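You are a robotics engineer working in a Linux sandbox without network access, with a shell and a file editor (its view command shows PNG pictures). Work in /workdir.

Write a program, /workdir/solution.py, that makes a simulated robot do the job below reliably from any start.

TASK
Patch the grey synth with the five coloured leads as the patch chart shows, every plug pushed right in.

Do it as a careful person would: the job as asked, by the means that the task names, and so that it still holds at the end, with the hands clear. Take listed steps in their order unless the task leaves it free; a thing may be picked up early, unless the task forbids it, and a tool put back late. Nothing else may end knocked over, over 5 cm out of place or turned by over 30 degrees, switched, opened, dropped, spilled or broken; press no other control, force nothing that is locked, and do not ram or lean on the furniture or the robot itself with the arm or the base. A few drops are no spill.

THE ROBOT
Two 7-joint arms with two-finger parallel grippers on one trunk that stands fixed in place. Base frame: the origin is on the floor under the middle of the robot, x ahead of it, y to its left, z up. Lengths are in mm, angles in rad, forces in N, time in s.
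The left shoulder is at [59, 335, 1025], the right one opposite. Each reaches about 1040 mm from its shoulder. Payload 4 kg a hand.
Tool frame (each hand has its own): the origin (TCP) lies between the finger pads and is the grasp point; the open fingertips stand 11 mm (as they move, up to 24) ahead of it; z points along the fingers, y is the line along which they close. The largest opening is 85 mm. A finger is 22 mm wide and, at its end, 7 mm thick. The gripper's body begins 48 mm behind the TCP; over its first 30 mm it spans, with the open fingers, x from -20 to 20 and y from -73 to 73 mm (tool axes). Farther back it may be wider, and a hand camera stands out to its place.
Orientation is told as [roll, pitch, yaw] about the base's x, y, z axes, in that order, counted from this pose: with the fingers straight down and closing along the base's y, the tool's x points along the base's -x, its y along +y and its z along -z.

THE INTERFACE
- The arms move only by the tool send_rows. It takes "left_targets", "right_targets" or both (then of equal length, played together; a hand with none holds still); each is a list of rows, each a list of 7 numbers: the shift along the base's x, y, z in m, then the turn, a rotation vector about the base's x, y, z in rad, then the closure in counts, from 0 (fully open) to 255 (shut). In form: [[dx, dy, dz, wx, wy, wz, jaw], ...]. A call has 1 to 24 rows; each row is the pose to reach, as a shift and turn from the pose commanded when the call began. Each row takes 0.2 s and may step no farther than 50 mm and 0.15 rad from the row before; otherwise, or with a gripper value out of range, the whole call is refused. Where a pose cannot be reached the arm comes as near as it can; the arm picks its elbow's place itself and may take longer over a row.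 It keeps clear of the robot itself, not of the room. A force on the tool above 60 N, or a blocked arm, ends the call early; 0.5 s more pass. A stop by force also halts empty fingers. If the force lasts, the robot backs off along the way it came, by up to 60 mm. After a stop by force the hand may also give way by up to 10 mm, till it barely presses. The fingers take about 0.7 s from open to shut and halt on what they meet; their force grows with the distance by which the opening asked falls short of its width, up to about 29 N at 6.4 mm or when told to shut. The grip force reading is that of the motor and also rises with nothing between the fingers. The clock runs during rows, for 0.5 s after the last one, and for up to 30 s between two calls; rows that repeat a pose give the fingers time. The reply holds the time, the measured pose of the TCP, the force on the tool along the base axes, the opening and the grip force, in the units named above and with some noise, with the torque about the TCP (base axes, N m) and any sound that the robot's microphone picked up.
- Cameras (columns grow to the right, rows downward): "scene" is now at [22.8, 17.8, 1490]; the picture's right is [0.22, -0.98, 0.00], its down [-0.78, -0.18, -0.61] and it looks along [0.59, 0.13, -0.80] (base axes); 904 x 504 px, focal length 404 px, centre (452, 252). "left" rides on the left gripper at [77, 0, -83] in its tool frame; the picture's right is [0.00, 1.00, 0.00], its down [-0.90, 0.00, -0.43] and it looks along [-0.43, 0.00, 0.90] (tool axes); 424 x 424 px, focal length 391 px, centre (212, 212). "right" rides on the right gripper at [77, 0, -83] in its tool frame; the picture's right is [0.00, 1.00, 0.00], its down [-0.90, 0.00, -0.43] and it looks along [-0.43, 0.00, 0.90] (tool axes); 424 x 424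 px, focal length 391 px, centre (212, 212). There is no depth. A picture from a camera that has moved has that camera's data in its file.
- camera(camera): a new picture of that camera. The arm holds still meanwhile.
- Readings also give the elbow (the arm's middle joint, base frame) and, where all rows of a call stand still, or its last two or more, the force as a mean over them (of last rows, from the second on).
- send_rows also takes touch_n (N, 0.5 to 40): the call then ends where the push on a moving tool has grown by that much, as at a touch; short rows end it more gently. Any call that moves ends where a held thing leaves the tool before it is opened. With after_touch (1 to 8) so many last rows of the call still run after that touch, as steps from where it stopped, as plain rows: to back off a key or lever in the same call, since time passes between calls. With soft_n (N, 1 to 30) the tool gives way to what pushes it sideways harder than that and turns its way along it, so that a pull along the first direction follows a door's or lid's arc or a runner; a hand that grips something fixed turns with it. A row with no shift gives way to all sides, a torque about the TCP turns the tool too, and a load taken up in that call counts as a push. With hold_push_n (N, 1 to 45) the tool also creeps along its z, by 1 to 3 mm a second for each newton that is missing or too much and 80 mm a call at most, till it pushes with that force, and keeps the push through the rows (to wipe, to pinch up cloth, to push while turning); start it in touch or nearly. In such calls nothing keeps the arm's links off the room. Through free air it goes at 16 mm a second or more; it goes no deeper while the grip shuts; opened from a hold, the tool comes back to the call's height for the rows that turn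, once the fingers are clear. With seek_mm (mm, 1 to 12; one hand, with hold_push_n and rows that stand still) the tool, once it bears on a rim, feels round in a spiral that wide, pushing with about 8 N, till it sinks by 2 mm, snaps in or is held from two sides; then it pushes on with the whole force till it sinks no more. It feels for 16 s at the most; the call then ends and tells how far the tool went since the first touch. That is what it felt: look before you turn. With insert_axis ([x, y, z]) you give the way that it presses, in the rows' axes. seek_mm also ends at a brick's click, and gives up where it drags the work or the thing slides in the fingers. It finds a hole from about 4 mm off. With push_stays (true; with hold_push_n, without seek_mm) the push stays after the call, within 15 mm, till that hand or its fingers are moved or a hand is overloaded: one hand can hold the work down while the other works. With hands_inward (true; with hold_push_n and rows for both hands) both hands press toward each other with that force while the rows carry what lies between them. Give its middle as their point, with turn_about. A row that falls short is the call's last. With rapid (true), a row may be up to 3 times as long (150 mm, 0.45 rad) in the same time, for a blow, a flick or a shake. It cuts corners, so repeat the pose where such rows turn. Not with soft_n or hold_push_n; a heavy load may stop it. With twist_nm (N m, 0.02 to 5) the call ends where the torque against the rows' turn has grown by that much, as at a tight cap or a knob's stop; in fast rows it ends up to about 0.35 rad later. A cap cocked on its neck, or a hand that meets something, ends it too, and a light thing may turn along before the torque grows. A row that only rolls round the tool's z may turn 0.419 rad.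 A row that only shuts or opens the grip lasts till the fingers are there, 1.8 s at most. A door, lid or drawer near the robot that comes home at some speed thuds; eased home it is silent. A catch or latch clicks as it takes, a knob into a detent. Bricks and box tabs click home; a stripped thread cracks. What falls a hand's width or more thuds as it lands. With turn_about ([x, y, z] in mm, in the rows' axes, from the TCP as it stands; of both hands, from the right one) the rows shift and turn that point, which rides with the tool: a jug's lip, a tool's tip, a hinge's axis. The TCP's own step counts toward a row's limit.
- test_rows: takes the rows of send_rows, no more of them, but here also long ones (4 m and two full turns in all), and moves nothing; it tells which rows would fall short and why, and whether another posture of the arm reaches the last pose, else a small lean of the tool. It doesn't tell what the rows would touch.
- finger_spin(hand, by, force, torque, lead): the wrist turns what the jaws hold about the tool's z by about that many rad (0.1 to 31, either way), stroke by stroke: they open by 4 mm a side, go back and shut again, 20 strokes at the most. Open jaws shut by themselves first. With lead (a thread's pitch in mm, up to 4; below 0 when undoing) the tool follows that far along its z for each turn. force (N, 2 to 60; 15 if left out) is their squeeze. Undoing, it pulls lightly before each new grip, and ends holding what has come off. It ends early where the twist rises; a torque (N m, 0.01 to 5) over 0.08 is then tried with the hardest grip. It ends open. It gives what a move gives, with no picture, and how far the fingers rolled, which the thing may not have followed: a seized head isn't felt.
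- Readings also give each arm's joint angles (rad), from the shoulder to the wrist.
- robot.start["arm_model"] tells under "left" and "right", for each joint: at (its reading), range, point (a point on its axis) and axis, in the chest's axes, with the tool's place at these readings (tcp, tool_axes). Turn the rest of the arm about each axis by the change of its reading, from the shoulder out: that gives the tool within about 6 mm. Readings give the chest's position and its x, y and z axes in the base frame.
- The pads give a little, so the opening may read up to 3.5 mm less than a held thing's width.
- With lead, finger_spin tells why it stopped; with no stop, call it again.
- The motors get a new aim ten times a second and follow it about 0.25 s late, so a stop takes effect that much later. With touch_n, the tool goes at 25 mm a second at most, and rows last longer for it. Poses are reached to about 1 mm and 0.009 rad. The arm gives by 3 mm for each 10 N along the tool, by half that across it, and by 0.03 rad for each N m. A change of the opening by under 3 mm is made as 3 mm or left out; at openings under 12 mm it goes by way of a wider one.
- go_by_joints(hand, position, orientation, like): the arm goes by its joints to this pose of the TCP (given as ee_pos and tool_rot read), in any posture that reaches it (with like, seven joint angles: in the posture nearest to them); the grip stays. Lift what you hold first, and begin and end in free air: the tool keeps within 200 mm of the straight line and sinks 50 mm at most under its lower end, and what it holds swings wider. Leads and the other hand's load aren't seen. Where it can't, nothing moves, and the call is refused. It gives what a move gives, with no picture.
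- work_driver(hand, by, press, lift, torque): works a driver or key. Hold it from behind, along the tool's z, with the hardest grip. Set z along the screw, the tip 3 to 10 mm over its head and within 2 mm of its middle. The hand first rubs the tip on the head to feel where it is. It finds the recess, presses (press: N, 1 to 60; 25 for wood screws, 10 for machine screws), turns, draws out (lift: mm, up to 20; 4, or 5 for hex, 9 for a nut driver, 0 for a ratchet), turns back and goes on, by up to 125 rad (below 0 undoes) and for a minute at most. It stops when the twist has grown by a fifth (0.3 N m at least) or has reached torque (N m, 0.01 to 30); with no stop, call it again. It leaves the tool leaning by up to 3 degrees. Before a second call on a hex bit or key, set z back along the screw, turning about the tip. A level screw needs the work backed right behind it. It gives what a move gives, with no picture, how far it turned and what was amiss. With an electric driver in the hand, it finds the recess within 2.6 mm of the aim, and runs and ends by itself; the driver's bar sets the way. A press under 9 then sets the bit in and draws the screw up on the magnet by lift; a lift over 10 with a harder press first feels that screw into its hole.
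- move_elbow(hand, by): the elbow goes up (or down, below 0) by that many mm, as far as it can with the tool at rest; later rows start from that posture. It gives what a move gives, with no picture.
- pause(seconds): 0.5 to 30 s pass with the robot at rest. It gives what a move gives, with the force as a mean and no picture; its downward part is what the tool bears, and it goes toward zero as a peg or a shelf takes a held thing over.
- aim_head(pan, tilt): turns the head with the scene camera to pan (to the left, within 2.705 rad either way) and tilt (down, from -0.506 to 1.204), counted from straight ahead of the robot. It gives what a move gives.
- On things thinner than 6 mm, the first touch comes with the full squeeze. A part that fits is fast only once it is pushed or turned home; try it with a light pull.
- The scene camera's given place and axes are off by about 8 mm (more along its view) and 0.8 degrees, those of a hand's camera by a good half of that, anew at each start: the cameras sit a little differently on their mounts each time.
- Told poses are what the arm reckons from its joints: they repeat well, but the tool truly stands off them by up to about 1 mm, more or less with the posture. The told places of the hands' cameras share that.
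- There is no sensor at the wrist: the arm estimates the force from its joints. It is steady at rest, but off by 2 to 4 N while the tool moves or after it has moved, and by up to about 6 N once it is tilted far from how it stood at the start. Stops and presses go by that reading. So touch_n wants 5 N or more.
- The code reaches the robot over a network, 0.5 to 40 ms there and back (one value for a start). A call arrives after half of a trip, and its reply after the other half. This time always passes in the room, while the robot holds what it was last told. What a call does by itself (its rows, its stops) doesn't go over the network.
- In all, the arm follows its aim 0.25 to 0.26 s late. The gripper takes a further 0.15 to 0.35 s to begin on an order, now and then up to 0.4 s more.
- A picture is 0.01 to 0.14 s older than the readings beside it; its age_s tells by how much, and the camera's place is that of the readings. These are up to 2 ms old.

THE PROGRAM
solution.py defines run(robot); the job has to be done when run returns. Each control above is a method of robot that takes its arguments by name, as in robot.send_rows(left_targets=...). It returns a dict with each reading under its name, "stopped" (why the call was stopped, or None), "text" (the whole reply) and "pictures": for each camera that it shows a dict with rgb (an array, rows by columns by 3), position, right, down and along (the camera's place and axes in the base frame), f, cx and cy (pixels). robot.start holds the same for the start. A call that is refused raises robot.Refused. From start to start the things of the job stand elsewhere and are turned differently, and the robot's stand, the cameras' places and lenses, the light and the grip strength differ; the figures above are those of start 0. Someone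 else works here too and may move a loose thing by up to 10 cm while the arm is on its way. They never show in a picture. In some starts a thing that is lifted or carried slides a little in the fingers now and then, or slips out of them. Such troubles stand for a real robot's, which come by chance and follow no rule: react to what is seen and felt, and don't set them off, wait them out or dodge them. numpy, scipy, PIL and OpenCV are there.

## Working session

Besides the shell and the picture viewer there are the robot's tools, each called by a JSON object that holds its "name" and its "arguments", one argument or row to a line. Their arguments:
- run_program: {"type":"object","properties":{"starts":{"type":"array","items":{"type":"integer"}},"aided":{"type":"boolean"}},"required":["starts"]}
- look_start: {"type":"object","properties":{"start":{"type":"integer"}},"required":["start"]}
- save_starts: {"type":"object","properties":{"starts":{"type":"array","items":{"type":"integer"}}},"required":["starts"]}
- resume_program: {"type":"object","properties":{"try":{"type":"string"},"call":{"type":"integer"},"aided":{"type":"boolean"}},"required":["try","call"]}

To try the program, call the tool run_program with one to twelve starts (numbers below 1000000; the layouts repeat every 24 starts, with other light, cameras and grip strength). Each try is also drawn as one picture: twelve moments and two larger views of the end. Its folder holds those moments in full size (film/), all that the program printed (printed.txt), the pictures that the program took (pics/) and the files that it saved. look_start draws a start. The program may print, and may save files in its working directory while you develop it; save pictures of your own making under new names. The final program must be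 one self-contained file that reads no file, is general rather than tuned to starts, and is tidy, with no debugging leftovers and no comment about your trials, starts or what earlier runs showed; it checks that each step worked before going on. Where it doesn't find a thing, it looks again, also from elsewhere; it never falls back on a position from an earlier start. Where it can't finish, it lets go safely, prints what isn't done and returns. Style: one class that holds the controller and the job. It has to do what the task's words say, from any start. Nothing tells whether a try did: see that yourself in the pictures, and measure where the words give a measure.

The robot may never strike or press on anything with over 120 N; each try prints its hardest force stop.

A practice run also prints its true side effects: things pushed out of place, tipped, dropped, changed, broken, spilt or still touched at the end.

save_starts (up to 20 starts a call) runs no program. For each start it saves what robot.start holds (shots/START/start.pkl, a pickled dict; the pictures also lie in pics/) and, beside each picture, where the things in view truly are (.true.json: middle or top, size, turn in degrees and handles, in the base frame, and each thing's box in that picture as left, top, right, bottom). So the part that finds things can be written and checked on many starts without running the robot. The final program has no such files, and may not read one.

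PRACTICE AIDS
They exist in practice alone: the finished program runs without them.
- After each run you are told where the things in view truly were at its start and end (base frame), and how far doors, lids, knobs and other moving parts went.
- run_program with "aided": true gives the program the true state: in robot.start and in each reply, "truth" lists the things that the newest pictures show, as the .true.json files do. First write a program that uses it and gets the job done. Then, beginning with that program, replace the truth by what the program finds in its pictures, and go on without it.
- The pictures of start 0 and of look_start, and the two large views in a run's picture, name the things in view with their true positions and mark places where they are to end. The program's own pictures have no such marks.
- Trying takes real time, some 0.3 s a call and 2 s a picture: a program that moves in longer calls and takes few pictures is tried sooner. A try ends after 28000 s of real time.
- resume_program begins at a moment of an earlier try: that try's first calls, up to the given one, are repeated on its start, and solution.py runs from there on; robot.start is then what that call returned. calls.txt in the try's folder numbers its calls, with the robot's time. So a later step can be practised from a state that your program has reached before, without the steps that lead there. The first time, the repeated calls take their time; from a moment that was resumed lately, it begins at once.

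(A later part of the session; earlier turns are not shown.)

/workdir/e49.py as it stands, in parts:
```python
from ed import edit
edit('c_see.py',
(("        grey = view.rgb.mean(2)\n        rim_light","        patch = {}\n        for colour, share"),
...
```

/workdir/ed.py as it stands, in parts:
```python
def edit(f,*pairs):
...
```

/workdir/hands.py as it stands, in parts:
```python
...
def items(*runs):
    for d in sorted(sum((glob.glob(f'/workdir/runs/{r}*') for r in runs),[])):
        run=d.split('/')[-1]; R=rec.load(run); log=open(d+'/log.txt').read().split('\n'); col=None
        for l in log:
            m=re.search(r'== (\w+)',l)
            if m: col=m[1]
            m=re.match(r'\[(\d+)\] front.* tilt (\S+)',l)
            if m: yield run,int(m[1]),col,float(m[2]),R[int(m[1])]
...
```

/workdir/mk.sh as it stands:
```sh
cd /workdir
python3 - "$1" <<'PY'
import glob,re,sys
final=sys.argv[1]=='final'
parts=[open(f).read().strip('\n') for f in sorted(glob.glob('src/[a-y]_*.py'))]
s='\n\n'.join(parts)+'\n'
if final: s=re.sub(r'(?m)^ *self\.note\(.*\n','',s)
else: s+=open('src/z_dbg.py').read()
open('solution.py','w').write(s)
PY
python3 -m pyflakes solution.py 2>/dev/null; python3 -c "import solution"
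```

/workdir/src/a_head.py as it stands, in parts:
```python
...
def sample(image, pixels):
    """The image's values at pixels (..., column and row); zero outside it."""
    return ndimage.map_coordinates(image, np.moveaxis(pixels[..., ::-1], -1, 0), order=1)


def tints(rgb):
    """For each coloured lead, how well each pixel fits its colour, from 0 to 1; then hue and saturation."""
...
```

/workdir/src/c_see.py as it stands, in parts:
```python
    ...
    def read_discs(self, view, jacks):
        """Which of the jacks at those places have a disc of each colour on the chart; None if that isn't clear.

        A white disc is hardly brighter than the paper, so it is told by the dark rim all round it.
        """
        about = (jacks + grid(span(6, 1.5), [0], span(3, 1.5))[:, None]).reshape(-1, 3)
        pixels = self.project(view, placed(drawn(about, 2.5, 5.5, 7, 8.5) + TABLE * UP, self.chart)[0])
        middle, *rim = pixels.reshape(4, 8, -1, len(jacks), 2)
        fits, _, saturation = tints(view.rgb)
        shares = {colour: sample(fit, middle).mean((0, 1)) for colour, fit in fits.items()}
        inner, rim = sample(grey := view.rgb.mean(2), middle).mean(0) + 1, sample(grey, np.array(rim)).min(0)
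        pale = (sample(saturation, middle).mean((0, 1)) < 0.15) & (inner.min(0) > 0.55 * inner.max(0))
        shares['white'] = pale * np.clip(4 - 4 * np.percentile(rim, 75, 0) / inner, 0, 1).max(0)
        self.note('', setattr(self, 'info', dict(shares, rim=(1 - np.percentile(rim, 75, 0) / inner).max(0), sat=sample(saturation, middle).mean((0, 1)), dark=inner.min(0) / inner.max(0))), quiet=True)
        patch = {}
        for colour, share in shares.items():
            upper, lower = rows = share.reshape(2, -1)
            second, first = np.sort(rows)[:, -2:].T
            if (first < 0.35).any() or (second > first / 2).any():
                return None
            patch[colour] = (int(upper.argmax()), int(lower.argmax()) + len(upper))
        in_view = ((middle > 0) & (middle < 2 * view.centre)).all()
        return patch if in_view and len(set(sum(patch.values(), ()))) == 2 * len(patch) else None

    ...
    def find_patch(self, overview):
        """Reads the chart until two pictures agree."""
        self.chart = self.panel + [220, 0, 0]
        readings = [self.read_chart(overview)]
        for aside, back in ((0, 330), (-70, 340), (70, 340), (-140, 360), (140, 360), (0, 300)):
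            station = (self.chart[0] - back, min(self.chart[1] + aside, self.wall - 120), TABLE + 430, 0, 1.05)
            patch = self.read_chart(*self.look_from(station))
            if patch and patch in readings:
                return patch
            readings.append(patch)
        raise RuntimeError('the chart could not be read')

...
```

```bash
cd /workdir && cat src/e_plan.py
```

```text
    # ------------------------------------------------------------------ choosing what to do

    def reaches(self, pose, point=TCP):
        """Whether the arm can put a point of the tool at a pose, and keep off the wall."""
        axes = hand_axes(*pose[3:])
        place = pose[:3] - axes @ point
        return (WRIST_RANGE[0] < np.linalg.norm(place + axes @ WRIST - SHOULDER) < WRIST_RANGE[1]
                and (place + self.outline @ axes.T)[:, 1].max() < self.wall - 6)

    def collides(self, pose):
        """Whether a hand pose is out of reach or meets something."""
        points = pose[:3] + self.outline @ hand_axes(*pose[3:]).T
        u, d, h = self.local(points).T
        hit = (np.abs(u) < SYNTH_HALF_WIDTH + 4) & (d < 5) & (d > -SYNTH_DEPTH - 4) & (h < SYNTH_HEIGHT + 4)
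        for jack in self.filled:
            hit |= (np.abs(u - JACKS[jack, 0]) < 12) & (d > 0) & (d < 42) & (h < JACKS[jack, 2] + 9)
        hit |= (h < 85) & (self.read_map(self.map.layers['foreign'], points) > 0.5)
        return hit.any() or not self.reaches(pose)

    def grasp_for(self, pose, grips=GRIPS):
        """The first of the grips that the hand can take at a pose (x, y, yaw); None if it can take none."""
        return next((grasp for grip in grips if not self.collides(grasp := table_grasp(pose, *grip))), None)

    @staticmethod
    def clearance(pose, points, own=False, front=15):
        """The distance from the axis of a plug at that pose, up to front, to the nearest of the points on a lead."""
        along, aside = relative(points, pose)
        distance = np.hypot(along - np.clip(along, -10, front), aside)
        itself = (np.abs(aside) < 4) & (along > 10) & (along < PIN_TIP + 4)
        if own:
            itself |= (along < BARREL_FRONT + 4) & (np.abs(aside) < 9.5 + 0.6 * np.maximum(-20 - along, 0))
        return distance[~itself].min(initial=100)

    def room_at(self, plug, colours=COLOURS, front=15):
        """The clearance of a loose plug from the leads named."""
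        return min(self.clearance(plug.pose, self.mapped_points(colour), colour == plug.colour, front)
                   for colour in colours)

    def failures(self, colour, pose):
        """How often a lead has been tried for at that place."""
        return sum(other == colour and np.linalg.norm(place[:2] - pose[:2]) < 12 for other, place in self.attempts)

    def empty_jacks(self, colour):
        return [jack for jack in self.patch[colour] if jack not in self.filled]

    def on_table(self, u, d, turn=0.0):
        """The pose (x, y, yaw) at a place by the synth, turned to the left from facing it."""
        return np.r_[self.at([u, d, 0])[:2], self.panel[2] + turn]

    def facing(self, u, d, h, tilt=HANG_TILT):
        """The hand's pose at a place by the synth, facing it."""
        return np.r_[self.at([u, d, h]), self.panel[2], 0, tilt]

    def loop_shape(self, colour):
        """Points below a lead once it has both its plugs in."""
        left, right = np.sort(JACKS[list(self.patch[colour]), 0])
        middle, half = (left + right) / 2, max(16, 0.27 * (right - left))
        depth = 166 - 0.0015 * (right - left) ** 2
        corners = ((left, 0), (left, 45), (middle - half, depth - 35), (middle, depth),
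                   (middle + half, depth - 35), (right, 45), (right, 0))
        return polyline(*[self.on_table(*corner)[:2] for corner in corners])

    def unfit(self, colour, pose):
        """The cost of laying a plug at a pose (x, y, yaw), whatever other leads lie there."""
        if self.grasp_for(pose, GRIPS[:1]) is None or pose[0] < self.edge + 55:
            return 2.0
        unseen = not np.isfinite(self.read_map(self.map.slant, placed(grid((-20, 20), (-20, 20)), pose))).all()
        return 0.3 * unseen + 0.4 * self.failures(colour, pose) + max(0, abs(self.local([*pose[:2], 0])[0]) - 220) / 100

    def landings(self, colour, jack):
        """Ways to lay down a hanging lead's far plug as the other goes to a jack: its pose, the cost and the path."""
        home, across = JACKS[jack, 0], JACKS[sum(self.patch[colour]) - jack, 0] - JACKS[jack, 0]
        for side, apart, d in grid((-1, 1), range(110, 201, 15), range(130, 221, 30)):
            u = home + side * (apart + 24)
            over = d - HANGS_BEHIND
            path = [self.facing(u, over, HANG_HEIGHT), self.facing(u - side * 10, over, HANGS_BELOW - 12),
                    self.facing((u + home) / 2 - side * 10, (over + 50) / 2, HANGS_BELOW - 90)]
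            pose = self.on_table(home + side * apart, d, -side * np.arctan2(apart, 180 - d))
            if np.hypot(apart + BOOT_END, d - 40) < LEASH and self.reaches(path[0], tip_in(GRIPS[0])):
                kink = max(0, -side * across - 40) / 150      # a cord that is taken back across stays by the panel
                tried = sum(np.exp(-np.linalg.norm(place - path[0]) / 50)
                            for other, place in self.drapes if other == colour)
                yield pose, self.unfit(colour, pose) + kink + tried + (abs(apart - 170) + abs(d - 190)) / 600, path

    def grips_at(self, jack, filled):
        """The grips with which the arm can push a plug into a jack between the filled ones."""
        lean = lean_for(jack, frozenset(filled))
        place = self.at(JACKS[jack] - [0, PIN_LENGTH + 6, 0])
        return [grip for grip in GRIPS
                if lean is not None and self.reaches(np.r_[place, self.panel[2], lean, grip[0]], tip_in(grip))]

    def ready_plugs(self, colour, grips=GRIPS, beside=COLOURS):
        """The loose plugs of a lead that the hand can take from between the leads named, the freest first.

        A plug that was draped lies on top of the other leads, so that they may pass under its pin.
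        """
        front, needed = (0, ROOM - 6) if len(self.empty_jacks(colour)) == 1 else (15, ROOM - 3)
        plugs = [plug for plug in self.loose_plugs(colour) if self.grasp_for(plug.pose, grips) is not None
                 and self.failures(colour, plug.pose) < 2 and self.room_at(plug, beside, front) > needed]
        return sorted(plugs, key=lambda plug: self.failures(colour, plug.pose) - min(self.room_at(plug), 30) / 20
                      + np.abs(self.grasp_for(plug.pose, grips)[3:]) @ [0.05, 0, 0.5])

    def plan(self, colours):
        """Of the loose leads, the one to take now, its first jack and the path that lays down its other plug.

        That begins the order in which plugs are least likely to lie under or beside other leads.
        """
        def risks(colour, poses, doubt):
            """Poses by leads by (as it lies, once it is patched): the risk that it is in the fingers' way."""
            table = np.reshape([[(risk(self.clearance(pose, lying[other], other == colour), doubt),
                                  risk(self.clearance(pose, loops[other]), doubt + 4)) for other in COLOURS]
                                for pose in poses], (-1, len(COLOURS), 2))
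            return table * [1, 0.9]
        lying = {colour: self.mapped_points(colour) for colour in COLOURS}
        loops = {colour: self.loop_shape(colour) for colour in COLOURS}
        taking, laying = {}, {}
        for colour in colours:
            taking[colour] = risks(colour, [plug.pose for plug in self.ready_plugs(colour, beside=[colour])], 2)
            for jack in self.patch[colour]:
                ways = list(self.landings(colour, jack))
                table = risks(colour, [way[0] for way in ways], 7)
                table[:, COLOURS.index(colour)] = 0
                laying[jack] = table, np.array([way[1] for way in ways]), [way[2] for way in ways]

        @cache
        def awkward(jack, filled):
            """The cost of getting at a jack between the filled ones."""
            return min((0.1 * bool(lean_for(jack, filled)) + tilt / 2 for tilt, _ in self.grips_at(jack, filled)),
                       default=np.inf)

        @cache
        def best(left):
            """The cost of patching the leads that are left, and the first step."""
            if not left:
                return 0, None
            done = [int(colour in colours and colour not in left) for colour in COLOURS]
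            filled = frozenset(self.filled).union(*(self.patch[colour] for colour in colours if colour not in left))
            options = []
            for colour in left:
                freeing = taking[colour][:, range(len(COLOURS)), done].max(1).min(initial=1)
                cost = freeing * (0.3 + 0.08 * len(left)) + 0.15 * len(left) * self.setbacks[colour]
                cost += best(tuple(other for other in left if other != colour))[0]
                for one, two in permutations(self.patch[colour]):
                    table, costs, paths = laying[one]
                    costs = costs + table[:, range(len(COLOURS)), done].max(1)
                    if paths and two not in filled:
                        reaching = awkward(one, filled) + awkward(two, filled | {one})
                        options.append((cost + reaching + costs.min(), (colour, one, paths[costs.argmin()])))
            return cheapest(options)
        cost, step = best(tuple(colours))
        self.note('plan cost', round(cost, 2))
        if cost == np.inf:
            raise RuntimeError('the hand cannot get at all the jacks')
        return step

    def plug_behind(self, colour, place):
        """Where the plug lies that a pull at a place on a lead draws first; if none shows, the lead's far end."""
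        points = self.mapped_points(colour)
        ends = [plug.pose[:2] for plug in self.loose_plugs(colour)]
        return min(ends, key=lambda end: np.linalg.norm(end - place),
                   default=points[np.linalg.norm(points - place, axis=1).argmax()])

    def outward(self, colour, pose):
        """The direction square to a lead's cord at a pose (x, y, yaw), away from the lead's other leg."""
        along, aside = relative(self.mapped_points(colour), pose)
        return ahead(pose[2] - np.copysign(np.pi / 2, aside[np.hypot(along, aside) < 80].sum()))[:2]

    def thin_pieces(self, colour):
        """The poses (x, y, yaw) at which a lead can be pinched, on its cord or its pins, each with a cost."""
        plugs = np.reshape([plug.pose for plug in self.loose_plugs(colour)], (-1, 3))
        for piece in self.cord_pieces(colour):
            if (leg := np.linalg.norm((plugs - piece)[:, :2], axis=1).min(initial=200)) > SHORTEST_LEG:
                yield piece, leg / 200
        for plug in plugs:
            yield plug + (PIN_TIP + 2) * ahead(plug[2]), 2.0

    def pinches(self, colour, near=None):
        """For each leg of a lead: the cost and the grasp of the pinch on it where the fingers have most room.

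        Inside another lead's loop they are likely to catch on it.
        """
        points, others = self.mapped_points(*COLOURS), self.mapped_points(*set(COLOURS) - {colour})
        legs = {}
        for piece, cost in self.thin_pieces(colour):
            along, aside = relative(points, piece)
            distance = np.hypot(np.maximum(np.abs(along) - 6, 0), aside)
            left, right = (distance[side * aside > 4 + along ** 2 / 60].min(initial=25) for side in (1, -1))
            shift = np.clip((min(left, 19) - min(right, 19)) / 2, -3.5, 3.5)
            if (room := min(left - shift, right + shift)) < 11 or piece[0] < self.edge + 15:
                continue
            along, aside = relative(others, np.r_[piece[:2], self.panel[2]])
            cost += 2 * ((along < 0) & (np.abs(aside) < 4)).any() - room / 12
            for turn in (0, np.pi):
                grasp = self.grasp_for(piece + shift * ahead(piece[2] + np.pi / 2) + turn * UP, CORD_GRIPS)
                if grasp is not None and (near is None or np.linalg.norm((grasp - near)[:4] * [1, 1, 0, 20]) < 30):
                    option = cost + self.failures(colour, grasp) + grasp[5] + 0.2 * abs(grasp[3]), grasp
                    legs.setdefault(self.outward(colour, piece)[1] > 0, []).append(option)
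        return [cheapest(options) for options in legs.values()]

    def tow_from(self, colour, grasp):
        """The cost and the hand's poses of the low tow from a pinch that is likeliest to leave a plug lying free.

        The pinch is drawn back from the plug, then aside. Away from its other leg, that also parts the two plugs.
        """
        points, others = self.mapped_points(*COLOURS), KDTree(self.mapped_points(*set(COLOURS) - {colour}))
        pinch = shifted(grasp, FINGERTIP)[:2]
        leg, outward = self.plug_behind(colour, pinch) - pinch, self.outward(colour, np.r_[pinch, grasp[3]])
        options = []
        for back, on, out in grid((10, 40, 70, 100), range(-150, 61, 30), span(255, 30)):
            corners = pinch + np.array([(0, 0), (-back, 0), (on, out)]) @ [unit(leg), outward]
            if corners[1, 0] < min(pinch[0] - 25, TOW_LIMIT) or corners[2, 0] < self.edge + 25:
                continue
            lag = unit(unit(leg) - 0.7 * unit(corners[2] - corners[1]))       # the stiff cord trails only a little
            by_the_pin = np.linalg.norm(leg) < SHORTEST_LEG - 5
            plug = np.r_[corners[2] + np.linalg.norm(leg) * lag, heading(-leg if by_the_pin else lag)]
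            track = polyline(*corners, step=10)
            fingers_cross, plug_crosses = others.query([track, track + leg])[0] < 8
            cost = self.unfit(colour, plug) + 2 * risk(self.clearance(plug, points) - 10, 10) + fingers_cross.any()
            options.append((cost + np.clip((130 - out) / 150, 0, 1.5) + 0.02 * (1 + plug_crosses).sum(), corners))
        for cost, corners in sorted(options, key=lambda option: option[0]):
            way = [grasp + np.r_[corner - pinch, TOW_HEIGHT, 0, 0, 0] for corner in corners]
            if not any(map(self.collides, polyline(*way, step=40))):
                return cost, way
        return np.inf, None

    def tow_for(self, colour, near=None):
        """The best pinch on a lead, then the hand's poses that tow it; None if there is none."""
        options = []
        for cost, grasp in self.pinches(colour, near):
            towing, way = self.tow_from(colour, grasp)
            if way:
                options.append((cost / 2 + towing, [grasp, *way]))
        return cheapest(options)[1]
```

```bash
cd /workdir && cat src/f_act.py; cat t_chart4.py
```

```text
    # ------------------------------------------------------------------ handling a plug

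    def look_closely(self, grasp, way, point):
        """Maps the table afresh from over a grasp, with the arm ready to take a point of the tool along a way."""
        station = (*grasp[:2], TABLE + 230, grasp[3], 0.35)
        if not self.reaches(camera_pose(*station)):
            station = (max(grasp[0], 450), np.clip(grasp[1], -130, self.wall - 70), TABLE + 230, 0, 0.2)
        self.draw_map(*self.look_from(station, then=[grasp, *(shifted(pose, -point) for pose in way)]), fresh=0.35)

    def grip(self, grasp, jaw):
        """Comes down on a grasp and shuts the fingers. Gives their opening, or 0 if something is in the way."""
        self.set_jaw(jaw)
        over = grasp + np.r_[20 * UP, 0, 0, 0]
        if not self.travel(np.r_[over[:2], self.pose()[2], over[3:]], over, step=20, rest=2):
            return 0
        self.settle(over)
        arrived = self.travel(grasp, step=6, rest=2)
        self.note('down', self.pose() - grasp, self.force())
        shortfall = self.pose()[2] - grasp[2]
        on_a_cord = shortfall > np.median(self.shortfalls) + 1.7
        self.shortfalls.append(shortfall)
        if not arrived or on_a_cord and jaw == FOR_PLUG:
            return 0
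        if jaw == FOR_CORD and not on_a_cord:
            self.nudge(-1.5 * UP)     # a cord is so thin that the fingertips have to touch the table
        self.set_jaw(SHUT)
        return self.set_jaw(SHUT)

    def let_go(self):
        """Opens the fingers a little and leaves the way they point, till the hand is high over everything."""
        if self.jaw == SHUT:
            self.set_jaw(FOR_PLUG)
            self.set_jaw(FOR_PLUG)
        for _ in range(3):
            here = self.pose()
            away = here + np.r_[-self.tool()[1][:, 2] * np.clip(TABLE + 135 - here[2], 0, 110), 0, 0, 0]
            if self.travel(away, raised(away * [1, 1, 1, 1, 0, 1], CRUISE_HEIGHT), step=25):
                return

    def carry(self, *stops, point=TCP):
        """Like travel, but slowly and minding the force, lest something that has caught shift the synth."""
        for index, stop in enumerate(stops, 1):
            self.travel(stop, point=point, step=15, rest=2 * (index == len(stops)), touch_n=SNAG_FORCE)
            slipped = self.state['left_grip_width'] < 1
            if slipped or self.state['stopped'] or np.linalg.norm((self.pose(point) - stop)[:3]) > 6:
                print('A lead has slipped from the fingers.' if slipped else 'The hand was held up on its way.')
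                self.note('   stalled', self.force(), self.state['left_grip_width'])
                return False
        return True

    def lifting(self, low):
        """The poses by which a lead is lifted till it hangs free; the plug's tail dips, so that cords slide off it."""
        u, d, _ = self.local(low[:3])
        top = self.at([u, np.clip(d, 100, 130), HANG_HEIGHT])
        top[:2] = max(top[0], 450), np.clip(top[1], -80, self.wall - 70)
        dipped = np.r_[low[:5], max(low[5], HANG_TILT)]
        return [dipped if self.reaches(dipped, tip_in(GRIPS[0])) else low, np.r_[top, 0, 0, HANG_TILT]]

    def in_front(self, jack):
        """The pose of a plug's tip from which the hand looks at a jack."""
        return self.facing(JACKS[jack, 0], 55, CARRY_HEIGHT + 10, 0.42)

    def way_to(self, jack, start, landing):
        """The poses of a plug's tip from the table to the front of a jack.

        With a landing path the whole lead is lifted, and draped over the others so that its second plug lies free.
        """
        low = raised(start, CARRY_HEIGHT)
        return [*(self.lifting(low) + landing if landing else [low]), self.in_front(jack)]

    def deliver(self, colour, hold, jack, landing, start):
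        """Carries a plug to its jack and pushes it home; if that fails, lays it down at the start of its way."""
        if landing:
            self.drapes.append((colour, landing[0]))
        if self.carry(*self.way_to(jack, self.pose(hold.tip), landing), point=hold.tip) and self.insert(hold, jack):
            self.filled[jack] = colour
            self.checked &= len(self.filled) < 2 * len(COLOURS)
        else:
            self.put_back(start, hold.tip)

    def put_back(self, start, tip):
        """Lowers the plug, if it is still in the hand, to a pose of its tip on the table."""
        here = self.pose(tip)
        if self.state['left_grip_width'] < PLUG_RADIUS:
            return
        over = [raised(pose, max(here[2] - TABLE, CARRY_HEIGHT)) for pose in (here, start)]
        if np.linalg.norm(here[:2] - start[:2]) > 15:
            self.travel(*over, point=tip, step=15)
        self.travel(start + np.r_[20 * UP, 0, 0, 0], point=tip, step=15)
        self.carry(start + np.r_[4 * UP, 0, 0, 0], point=tip)

    def lean_at(self, jack):
        return lean_for(jack, frozenset(self.filled))

    def jack_axes(self, jack):
        """The directions into a jack, and to the right and up as the hand leans there."""
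        return hand_axes(self.panel[2], self.lean_at(jack), 0) * [1, 1, -1]

    def jack_pose(self, jack, tilt, *offset):
        """The hand's pose, told for the pin's tip, at an offset along a jack's axes."""
        place = self.at(JACKS[jack]) + np.median(self.offsets, 0) + self.jack_axes(jack) @ offset
        return np.r_[place, self.panel[2], self.lean_at(jack), tilt]

    def pushing(self, jack, tilt):
        """The poses, told for the pin's tip, between which the hand rocks a plug home."""
        return [self.jack_pose(jack, tilt + rock, PIN_LENGTH, 0, 0) for rock in (-ROCK, ROCK)]

    def depth(self, tip, jack):
        """How far the tip of the pin is past a jack's mouth."""
        return (self.pose(tip)[:3] - self.at(JACKS[jack])) @ ahead(self.panel[2])

    def rock(self, tip):
        """Rocks the pushing hand about the pin, which frees one that binds in its jack."""
        place, axes = self.tool()
        swings = ROCK * np.sin(np.arange(1, 9) * np.pi / 4)
        turns = np.r_[np.outer(swings, axes[:, 1]), np.outer(0.57 * swings, axes[:, 2]), np.zeros((1, 3))]
        frames = [(place, turn @ axes) for turn in Rotation.from_rotvec(turns).as_matrix()]
        self.note('', (n := (~self.safe(self.foresee(self.posture(), frames))).sum()), 'ROCK CUT', quiet=not n)
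        self.send(np.c_[0 * turns, turns * self.safe(self.foresee(self.posture(), frames))],
                  turn_about=(axes @ tip - 8 * ahead(self.panel[2])).tolist())

    def push_home(self, tip, jack, pushed, unloaded, snapped=False):
        """Pushes and rocks a plug on from the depth commanded so far, and eases off. Tells whether it snapped in.

        The snap comes a little before the end, so the push lasts till the plug goes no deeper.
        """
        forward, _, up = self.jack_axes(jack).T
        way, depth = forward + 0.08 * up, self.depth(tip, jack)
        for target in np.repeat((12, 16, 19.5, 22, 25, 28), 2):
            if target == pushed:
                self.rock(tip)
            else:
                self.nudge((target - pushed) * way)
            pushed, before, depth = target, depth, self.depth(tip, jack)
            self.note(' push', pushed, (self.pose(tip)[:3] - self.at(JACKS[jack])) @ self.jack_axes(jack), self.force() - unloaded, 'SNAP' * self.heard('snap'))
            snapped |= self.heard('snap') and depth > PIN_LENGTH - 6
            if self.state['stopped']:
                return snapped
            home = snapped and pushed > depth + 4 and depth < before + 0.5
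            jammed = depth < pushed / 2 - 1.5 or (unloaded - self.force()) @ forward > PUSH_FORCE
            if home or jammed or depth > PIN_LENGTH + 3:
                break
        self.nudge((depth + 1 - pushed) * way, step=4)
        return snapped

    def feel_for(self, hold, jack):
        """Probes till the pin enters a jack. Gives the force before that and the pin's offset; None if it doesn't."""
        forward, _, up = self.jack_axes(jack).T
        for right, high in PROBES:
            aim = self.jack_pose(jack, hold.tilt, -4, right, high)
            self.travel(aim, point=hold.tip, step=3, rest=2)
            if self.state['left_grip_width'] < PLUG_RADIUS or not self.settle(aim, hold.tip):
                self.note('   unsettled', self.pose(hold.tip) - aim)
                return None
            unloaded = self.force()
            self.nudge(11 * forward)
            self.note(' probe', right, high, round(hold.tilt, 2), (self.pose(hold.tip)[:3] - self.at(JACKS[jack])) @ self.jack_axes(jack), self.force() - unloaded, 'roll', round(aim[4], 2))
            if (depth := self.depth(hold.tip, jack)) > 3:
                return unloaded, self.pose(hold.tip)[:3] - self.at(JACKS[jack]) - depth * forward + SAG * up
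            self.nudge(-11 * forward, step=4)
        return None

    def insert(self, hold, jack):
        """From in front of a jack, pushes the plug home; else ends there again.

        If the pin jams in the mouth, the hand sweeps any cord down from the jack and tilts for a dip of the plug.
        """
        forward, _, up = self.jack_axes(jack).T
        level, dips, sweep = hold.tilt, list(DIPS), [(-12, 0, 0)]
        while dips:
            hold.tilt = level + dips.pop(0)
            self.checked = self.follow_panel(self.look())
            over = self.jack_pose(jack, hold.tilt, -14, 0, CARRY_HEIGHT + 5 - JACKS[jack, 2])
            if not self.checked:
                return False
            self.shift_elbow(tool_frames([self.pose(hold.tip), over, *self.pushing(jack, hold.tilt)], hold.tip))
            entered = (self.carry(over, *(self.jack_pose(jack, hold.tilt, *offset) for offset in sweep), point=hold.tip)
                       and self.feel_for(hold, jack))
            if entered:
                unloaded, offset = entered
                if self.push_home(hold.tip, jack, 7, unloaded):
                    self.offsets.append(offset)
                    return True
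                shift = offset - np.median(self.offsets, 0)
                hold.tip, sweep = hold.tip - shift @ self.tool()[1], [(-6, 0, 15), (-6, 0, -14), (-6, 0, 0)]
                dips.sort(key=lambda dip: abs(dip - shift @ up / PIN_LENGTH))
            self.nudge(-max(self.depth(hold.tip, jack) + 14, 0) * forward, step=4)
            if not (self.travel(over, self.in_front(jack), point=hold.tip, step=12, rest=3) and entered):
                break
        self.checked = False
        return False

    def grip_at_jack(self, jack, out=0.0, then=()):
        """Grips a plug that stands in a jack, that far out. Gives its tip and tilt in the hand; None if it has none."""
        grip = next(iter(self.grips_at(jack, self.filled)), None)
        if grip is None:
            return None
        over, on = (self.jack_pose(jack, grip[0], PIN_LENGTH - out, 0, height) for height in (50, 0))
        high = over + np.r_[90 * UP, 0, 0, 0]
        hold, self.jaw = SimpleNamespace(tip=tip_in(grip), tilt=grip[0]), FOR_PLUG
        if not (self.fly(*(shifted(pose, -hold.tip) for pose in (high, *self.pushing(jack, hold.tilt), *then)))
                and self.travel(over, point=hold.tip, step=25) and self.carry(on, point=hold.tip)):
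            return None
        hold.unloaded = self.force()
        self.set_jaw(SHUT)
        return hold if abs(self.set_jaw(SHUT) - 2 * PLUG_RADIUS) < 2 else None

    def press_in(self, jack, out):
        """Pushes home a plug that stands that far out of its jack; one that is nearly in won't snap again."""
        self.presses[jack] += 1
        if hold := self.grip_at_jack(jack, out):
            self.push_home(hold.tip, jack, PIN_LENGTH - out, hold.unloaded, snapped=out < 5)
        self.let_go()

    def unplug(self, hold, jack):
        """Draws the plug in the hand out of its jack and clear of the others. Tells whether it came."""
        forward, popped, self.checked = ahead(self.panel[2]), self.popped, False
        for _ in range(8):
            self.nudge(-3 * forward)
            self.note(' pull', self.depth(hold.tip, jack), self.force() - hold.unloaded)
            if (self.force() - hold.unloaded) @ forward > PUSH_FORCE:
                self.nudge((PIN_LENGTH - self.depth(hold.tip, jack) + 7) * forward)
                return False
        self.popped = popped
        del self.filled[jack]
        return True

    def drape_again(self, colour):
        """Takes a lead's first plug out and back by another way, as the fingers can't get at its second one."""
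        _, jack, landing = self.plan([colour])
        self.note('==', colour, 'again', jack, self.local(landing[0][:3]).round())
        hold = self.grip_at_jack(jack, then=self.way_to(jack, self.in_front(jack), landing))
        if hold and self.unplug(hold, jack):
            self.carry(self.jack_pose(jack, hold.tilt, -18, 0, CARRY_HEIGHT - JACKS[jack, 2]), point=hold.tip)
            self.deliver(colour, hold, jack, landing, self.facing(JACKS[jack, 0], 180, PLUG_RADIUS, hold.tilt))
        self.let_go()

    def lay_out(self, colour):
        """Tows a lead whose plugs the fingers can't get at to where they can. Tells whether it did.

        If it catches, the hand goes back before it lets go, so that no loop stays tight round the fingers.
        """
        self.setbacks[colour] += 1
        self.note('==', colour, 'lay')
        if not (rough := self.tow_for(colour)):
            return False
        self.attempts.append((colour, rough[0]))
        self.look_closely(rough[0], rough[1:], TCP)
        way = self.tow_for(colour, near=rough[0])
        self.note('pinch at', self.uv(rough[0][[0, 1, 3]]), way and self.uv(way[0][[0, 1, 3]]), rough[0][5])
        if pinched := bool(way) and abs(self.grip(way[0], FOR_CORD) - 2 * CORD_RADIUS) < 2:
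            self.note('tow', self.state['left_grip_width'], *(self.local(p[:3])[:2].round() for p in way))
            if not self.carry(*way[1:]):
                self.carry(way[1])
        self.let_go()
        return pinched

    # ------------------------------------------------------------------ the job

    def check_panel(self):
        """Sees where the synth is and which plugs are in, and presses any that stands out."""
        places = np.array([-110, 0, 125])
        for _ in range(2):
            views = self.look_from(*[self.panel_station(u, self.panel[2]) for u in places])
            if self.follow_panel(*views):
                break
            self.find_panel()
        empty = {jack for view in views for jack in self.sight_jacks(view)}
        self.filled = {jack: colour for jack, colour in self.filled.items() if jack not in empty}
        outs = {jack: self.stands_out(views[np.abs(places - JACKS[jack, 0]).argmin()], jack) for jack in self.filled}
        self.note('inspect', *(f'{self.filled[jack][0]}{jack}:{out:.1f}' for jack, out in outs.items()))
        self.proud = [jack for jack, out in outs.items() if out > (3 if self.presses[jack] else 1.5)]
        self.checked, self.popped = True, False
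        for jack in self.proud:
            if self.presses[jack] < 2:
                self.press_in(jack, outs[jack])
                self.checked = False

    def place(self, plug, jack, landing):
        """Takes a plug to its jack, if a close look bears out that the fingers have room for it."""
        self.note('==', plug.colour, jack, self.uv(plug.pose), 'room', round(self.room_at(plug)), 'landing', landing and self.local(landing[0][:3]).round())
        grips = self.grips_at(jack, self.filled)
        grasp = self.grasp_for(plug.pose, grips)
        hold = held(plug.pose, grasp)
        way = self.way_to(jack, shifted(grasp, hold.tip), landing)
        self.look_closely(grasp, way + self.pushing(jack, hold.tilt), hold.tip)
        found = [other for other in self.ready_plugs(plug.colour, grips)
                 if np.linalg.norm((other.pose - plug.pose)[:2]) < 35 and np.cos((other.pose - plug.pose)[2]) > 0.8]
        self.note('close', [(self.uv(other.pose), round(other.score, 2), round(self.room_at(other))) for other in self.loose_plugs(plug.colour)], len(found))
        self.attempts.append((plug.colour, plug.pose))
        if found:
            closer = self.grasp_for(found[0].pose, grips)
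            closer[3] = nearest_turn(closer[3], grasp[3])
            if abs(self.grip(closer, FOR_PLUG) - 2 * PLUG_RADIUS) < 2:
                self.note('shut', self.state['left_grip_width'])
                hold = held(found[0].pose, self.pose())
                self.deliver(plug.colour, hold, jack, landing, self.pose(hold.tip))
            self.let_go()

    def next_step(self):
        """The lead to deal with next, its jack and, if both its plugs are loose, the path that lays down the other."""
        for colour in COLOURS:
            if len(empty := self.empty_jacks(colour)) == 1:
                return colour, *empty, None
        return self.plan([colour for colour in COLOURS if self.empty_jacks(colour)])

    def advance(self, searched):
        """Does what the map calls for. Tells whether that may have moved a lead."""
        colour, jack, landing = self.next_step()
        if plugs := self.ready_plugs(colour, self.grips_at(jack, self.filled)):
            self.place(plugs[0], jack, landing)
            return True
        if not (searched or self.loose_plugs(colour)):
            return False
        if landing:
            return self.lay_out(colour)
        self.drape_again(colour)
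        return True

    def patch_all(self):
        """Returns once all the plugs are in and have been looked over."""
        self.clear_the_stage()
        self.patch = self.find_patch(self.find_panel())
        self.note('panel', self.panel, self.mount, 'wall', round(self.wall), 'edge', round(self.edge), self.patch)
        searches = 0
        for _ in range(ROUNDS):
            if self.popped or not self.checked:
                self.check_panel()
            elif len(self.filled) == 2 * len(COLOURS):
                return
            elif not self.survey(searches % len(SURVEYS)):
                self.note('no jacks seen')
                self.checked, searches = False, searches + 1
            else:
                searches = 0 if self.advance(searched=searches > 0) else searches + 1
        raise RuntimeError('too many attempts failed')

    def run(self):
        try:
            self.patch_all()
        except (RuntimeError, self.robot.Refused) as trouble:
            print(f'Stopped: {trouble}.')
        for colour in COLOURS:
            if sum(plug == colour and jack not in self.proud for jack, plug in self.filled.items()) < 2:
                print(f'Not done: the {colour} lead has a plug that is not right in.')
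        self.let_go()
        self.fly(PARKED)


def run(robot):
    Patcher(robot).run()
from t_chart import *
Patcher.note=lambda s,*a,**k:None
F=dict(pickle.load(open('v/chartfiles.pkl','rb')))
def two(r):
    p,v=patcher(r[0],F[r[0]]); p.chart=r[2][0]
    alts=[(p.read_discs(v,JACKS+[s,0,0]),p.info) for s in (0,-38,38)]
    k=next((k for k,a in enumerate(alts) if a[0]),0)
    return r[0],alts[k][0],r[2],k+1,alts,0
if __name__=='__main__':
    R=Pool(2).map(two,pickle.load(open('v/chartres.pkl','rb')))
    for cam in ('scene','left'):
        Q=[r for r in R if cam in r[0]]
        print(cam,len(Q),'good',sum(r[1]==GOOD for r in Q),'none',sum(r[1] is None for r in Q),'slipped',sum(r[1]==GOOD and r[3]>1 for r in Q))
        G=[r for r in Q if r[1]==GOOD]
        I=[r[4][r[3]-1][1] for r in G]
        for c in COLOURS:
            T=np.array([np.sort(i[c].reshape(2,7))[:,-2:] for i in I]); print(' ',c,'first',np.percentile(T[:,:,1].min(1),[0,5,50]),'second',np.percentile(T[:,:,0].max(1),[50,95,100]))
        print('  rim at white',np.percentile([i['rim'][[6,13]].min() for i in I],[0,5,50]),' at dark',np.percentile([i['rim'][[1,2,8,12]].max() for i in I],[50,95,100]))
        print('  sat at white',np.percentile([i['sat'][[6,13]].max() for i in I],[50,95,100]),' at coloured',np.percentile([i['sat'][[0,3,4,5,7,9,10,11]].min() for i in I],[0,5,50]))
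        print('  dark at white',np.percentile([i['dark'][[6,13]].min() for i in I],[0,5,50]),' at dark',np.percentile([i['dark'][[1,2,8,12]].max() for i in I],[50,95,100]))
        W=[a for r in G for k,a in enumerate(r[4]) if k!=r[3]-1]
        print('  wrong alignments read:',sum(a[0] is not None for a in W),'of',len(W),' rim at blank ends',np.percentile([a[1]['rim'][[0,7]].min() for a in W if a[1]['red'][1]>.4],[50,95,100]))
        for r in Q:
            if r[1]!=GOOD: print(r[0][5:],r[1],r[2][0],round(float(r[2][1]),2),r[4] and r[4][0][1]['rim'][[6,13]])
```

```bash
cd /workdir && cat > e50.py <<'EOF'
from ed import edit
edit('c_see.py',
("""        fits, _, saturation = tints(view.rgb)
        shares = {colour: sample(fit, middle).mean((0, 1)) for colour, fit in fits.items()}
        inner, rim = sample(grey := view.rgb.mean(2), middle).mean(0) + 1, sample(grey, np.array(rim)).min(0)
""","""        fits, _, saturation = tints(view.rgb)
        grey = view.rgb.mean(2)
        shares = {colour: sample(fit, middle).mean((0, 1)) for colour, fit in fits.items()}
        inner, rim = sample(grey, middle).mean(0) + 1, sample(grey, np.array(rim)).min(0)
"""),
("((0, 330), (-70, 340), (70, 340), (-140, 360), (140, 360), (0, 300))","((0, 330), (-35, 350), (35, 350), (0, 300), (-140, 360), (140, 360), (0, 360))"))
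EOF
PYTHONPATH=/workdir python3 e50.py && sh mk.sh && python3 t_chart4.py | cut -c1-200 | head -60
```

```text
scene 201 good 200 none 1 slipped 0
  red first [0.36 0.56 0.68] second [0. 0. 0.]
  yellow first [0.47 0.58 0.7 ] second [0.   0.01 0.04]
  green first [0.57 0.64 0.75] second [0. 0. 0.]
  blue first [0.62 0.69 0.78] second [0.   0.04 0.13]
  white first [0.67 0.77 1.  ] second [0.   0.   0.01]
  rim at white [0.17 0.19 0.29]  at dark [0.06 0.16 0.22]
  sat at white [0.03 0.04 0.08]  at coloured [0.25 0.27 0.32]
  dark at white [0.63 0.66 0.72]  at dark [0.46 0.56 0.6 ]
  wrong alignments read: 0 of 400  rim at blank ends [0.01 0.02 0.03]
039_start240009/pics/010_scene.png None [893.   144.    -0.05] 0.86 [0.43 0.33]
left 234 good 216 none 18 slipped 1
  red first [0.7  0.77 0.82] second [0. 0. 0.]
  yellow first [0.75 0.8  0.84] second [0.   0.01 0.01]
  green first [0.75 0.81 0.83] second [0. 0. 0.]
  blue first [0.8  0.82 0.85] second [0.   0.01 0.02]
  white first [0.99 1.   1.  ] second [0. 0. 0.]
  rim at white [0.25 0.27 0.39]  at dark [0.11 0.21 0.28]
  sat at white [0.03 0.05 0.08]  at coloured [0.36 0.37 0.39]
  dark at white [0.6  0.67 0.74]  at dark [0.46 0.49 0.5 ]
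  wrong alignments read: 0 of 432  rim at blank ends [0.02 0.02 1.  ]
020_start16/pics/031_left.png None [878.   125.5   -0.07] 1.0 [0.46 0.12]
020_start16/pics/033_left.png None [873.    72.    -0.05] 0.78 [0.58 0.52]
020_start16/pics/036_left.png None [878.    73.5   -0.04] 0.9 [1. 1.]
020_start20/pics/028_left.png None [942.   224.     0.03] 0.99 [0.4  0.32]
025_start66/pics/028_left.png None [936.   263.     0.03] 0.96 [0.49 0.37]
025_start66/pics/031_left.png None [936.   262.     0.02] 0.76 [0.46 0.34]
025_start66/pics/036_left.png None [937.   263.5    0.05] 0.76 [0.46 0.39]
025_start66/pics/040_left.png None [932.   314.     0.05] 0.93 [0.16 0.26]
025_start70/pics/028_left.png None [896.    94.    -0.03] 0.92 [0.47 0.34]
032_start150026/pics/029_left.png None [930.    92.     0.04] 1.02 [0.45 0.43]
032_start150101/pics/028_left.png None [945.    98.     0.02] 1.02 [0.47 0.4 ]
057_start500031/pics/036_left.png None [921.   76.5  -0.1] 0.99 [0.56 0.48]
060_start624015/pics/043_left.png None [920.    78.    -0.13] 0.76 [0.65 0.58]
060_start624015/pics/045_left.png None [921.    78.    -0.12] 0.92 [1. 1.]
061_start720003/pics/037_left.png None [882.   161.5   -0.08] 0.99 [0.62 0.55]
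061_start720004/pics/036_left.png None [893.   176.    -0.01] 0.87 [0.56 0.55]
062_start720015/pics/044_left.png None [920.    79.5   -0.11] 0.76 [0.52 0.44]
062_start720015/pics/046_left.png None [921.    81.5   -0.12] 0.92 [1. 1.]
```

```bash
cd /workdir && python3 - <<'EOF'
import cv2,numpy as np,glob
L="""020_start16/pics/031_left.png 020_start16/pics/033_left.png 020_start16/pics/036_left.png 020_start20/pics/028_left.png 025_start66/pics/028_left.png 025_start66/pics/031_left.png 025_start66/pics/036_left.png 025_start66/pics/040_left.png 025_start70/pics/028_left.png 032_start150026/pics/029_left.png 032_start150101/pics/028_left.png 057_start500031/pics/036_left.png 060_start624015/pics/043_left.png 060_start624015/pics/045_left.png 061_start720003/pics/037_left.png 061_start720004/pics/036_left.png 062_start720015/pics/044_left.png 062_start720015/pics/046_left.png""".split()
ims=[]
for f in L:
    im=cv2.imread('runs/'+f); im=cv2.resize(im,(250,250),interpolation=cv2.INTER_AREA)
    cv2.putText(im,f.replace('/pics/',' ')[:-9],(3,12),0,0.4,(0,0,255),1); ims.append(im)
cv2.imwrite('v/nones.png',np.vstack([np.hstack(ims[i:i+6]) for i in (0,6,12)]))
EOF
```

```text
(no output)
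```

View /workdir/v/nones.png

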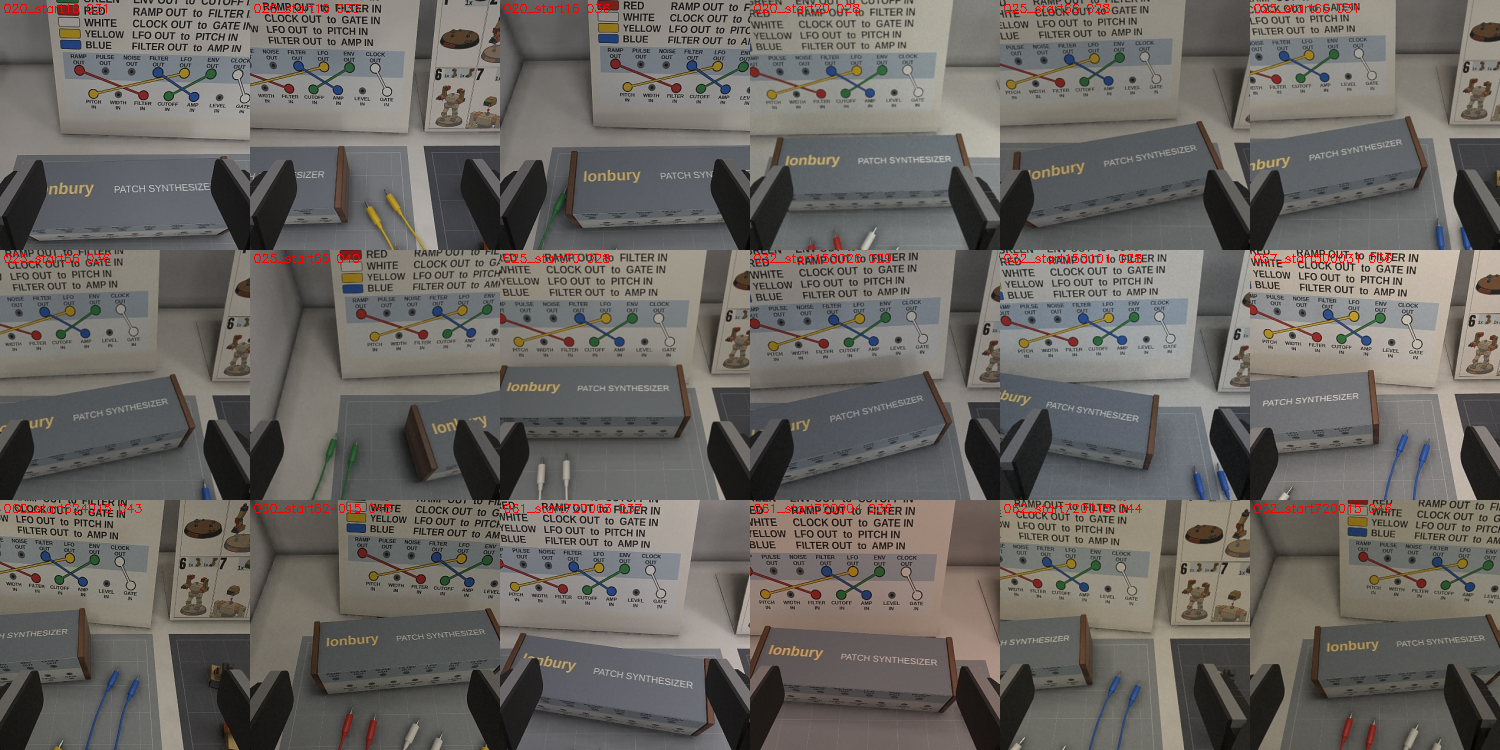

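```bash
cd /workdir && rm -rf src_063 && cp -r src src_063 && sh mk.sh final && awk 'length>120 {print FILENAME": "FNR": "length}' solution.py; grep -n "note\|debug\|open(" solution.py; wc -l solution.py; cp solution.py final_063.py; md5sum solution.py
```

```text
269:        self.checked = True                         # whether the synth and its plugs are known to be as noted
1364 solution.py
6f9ed18529195136aca15db52705db38  solution.py
```

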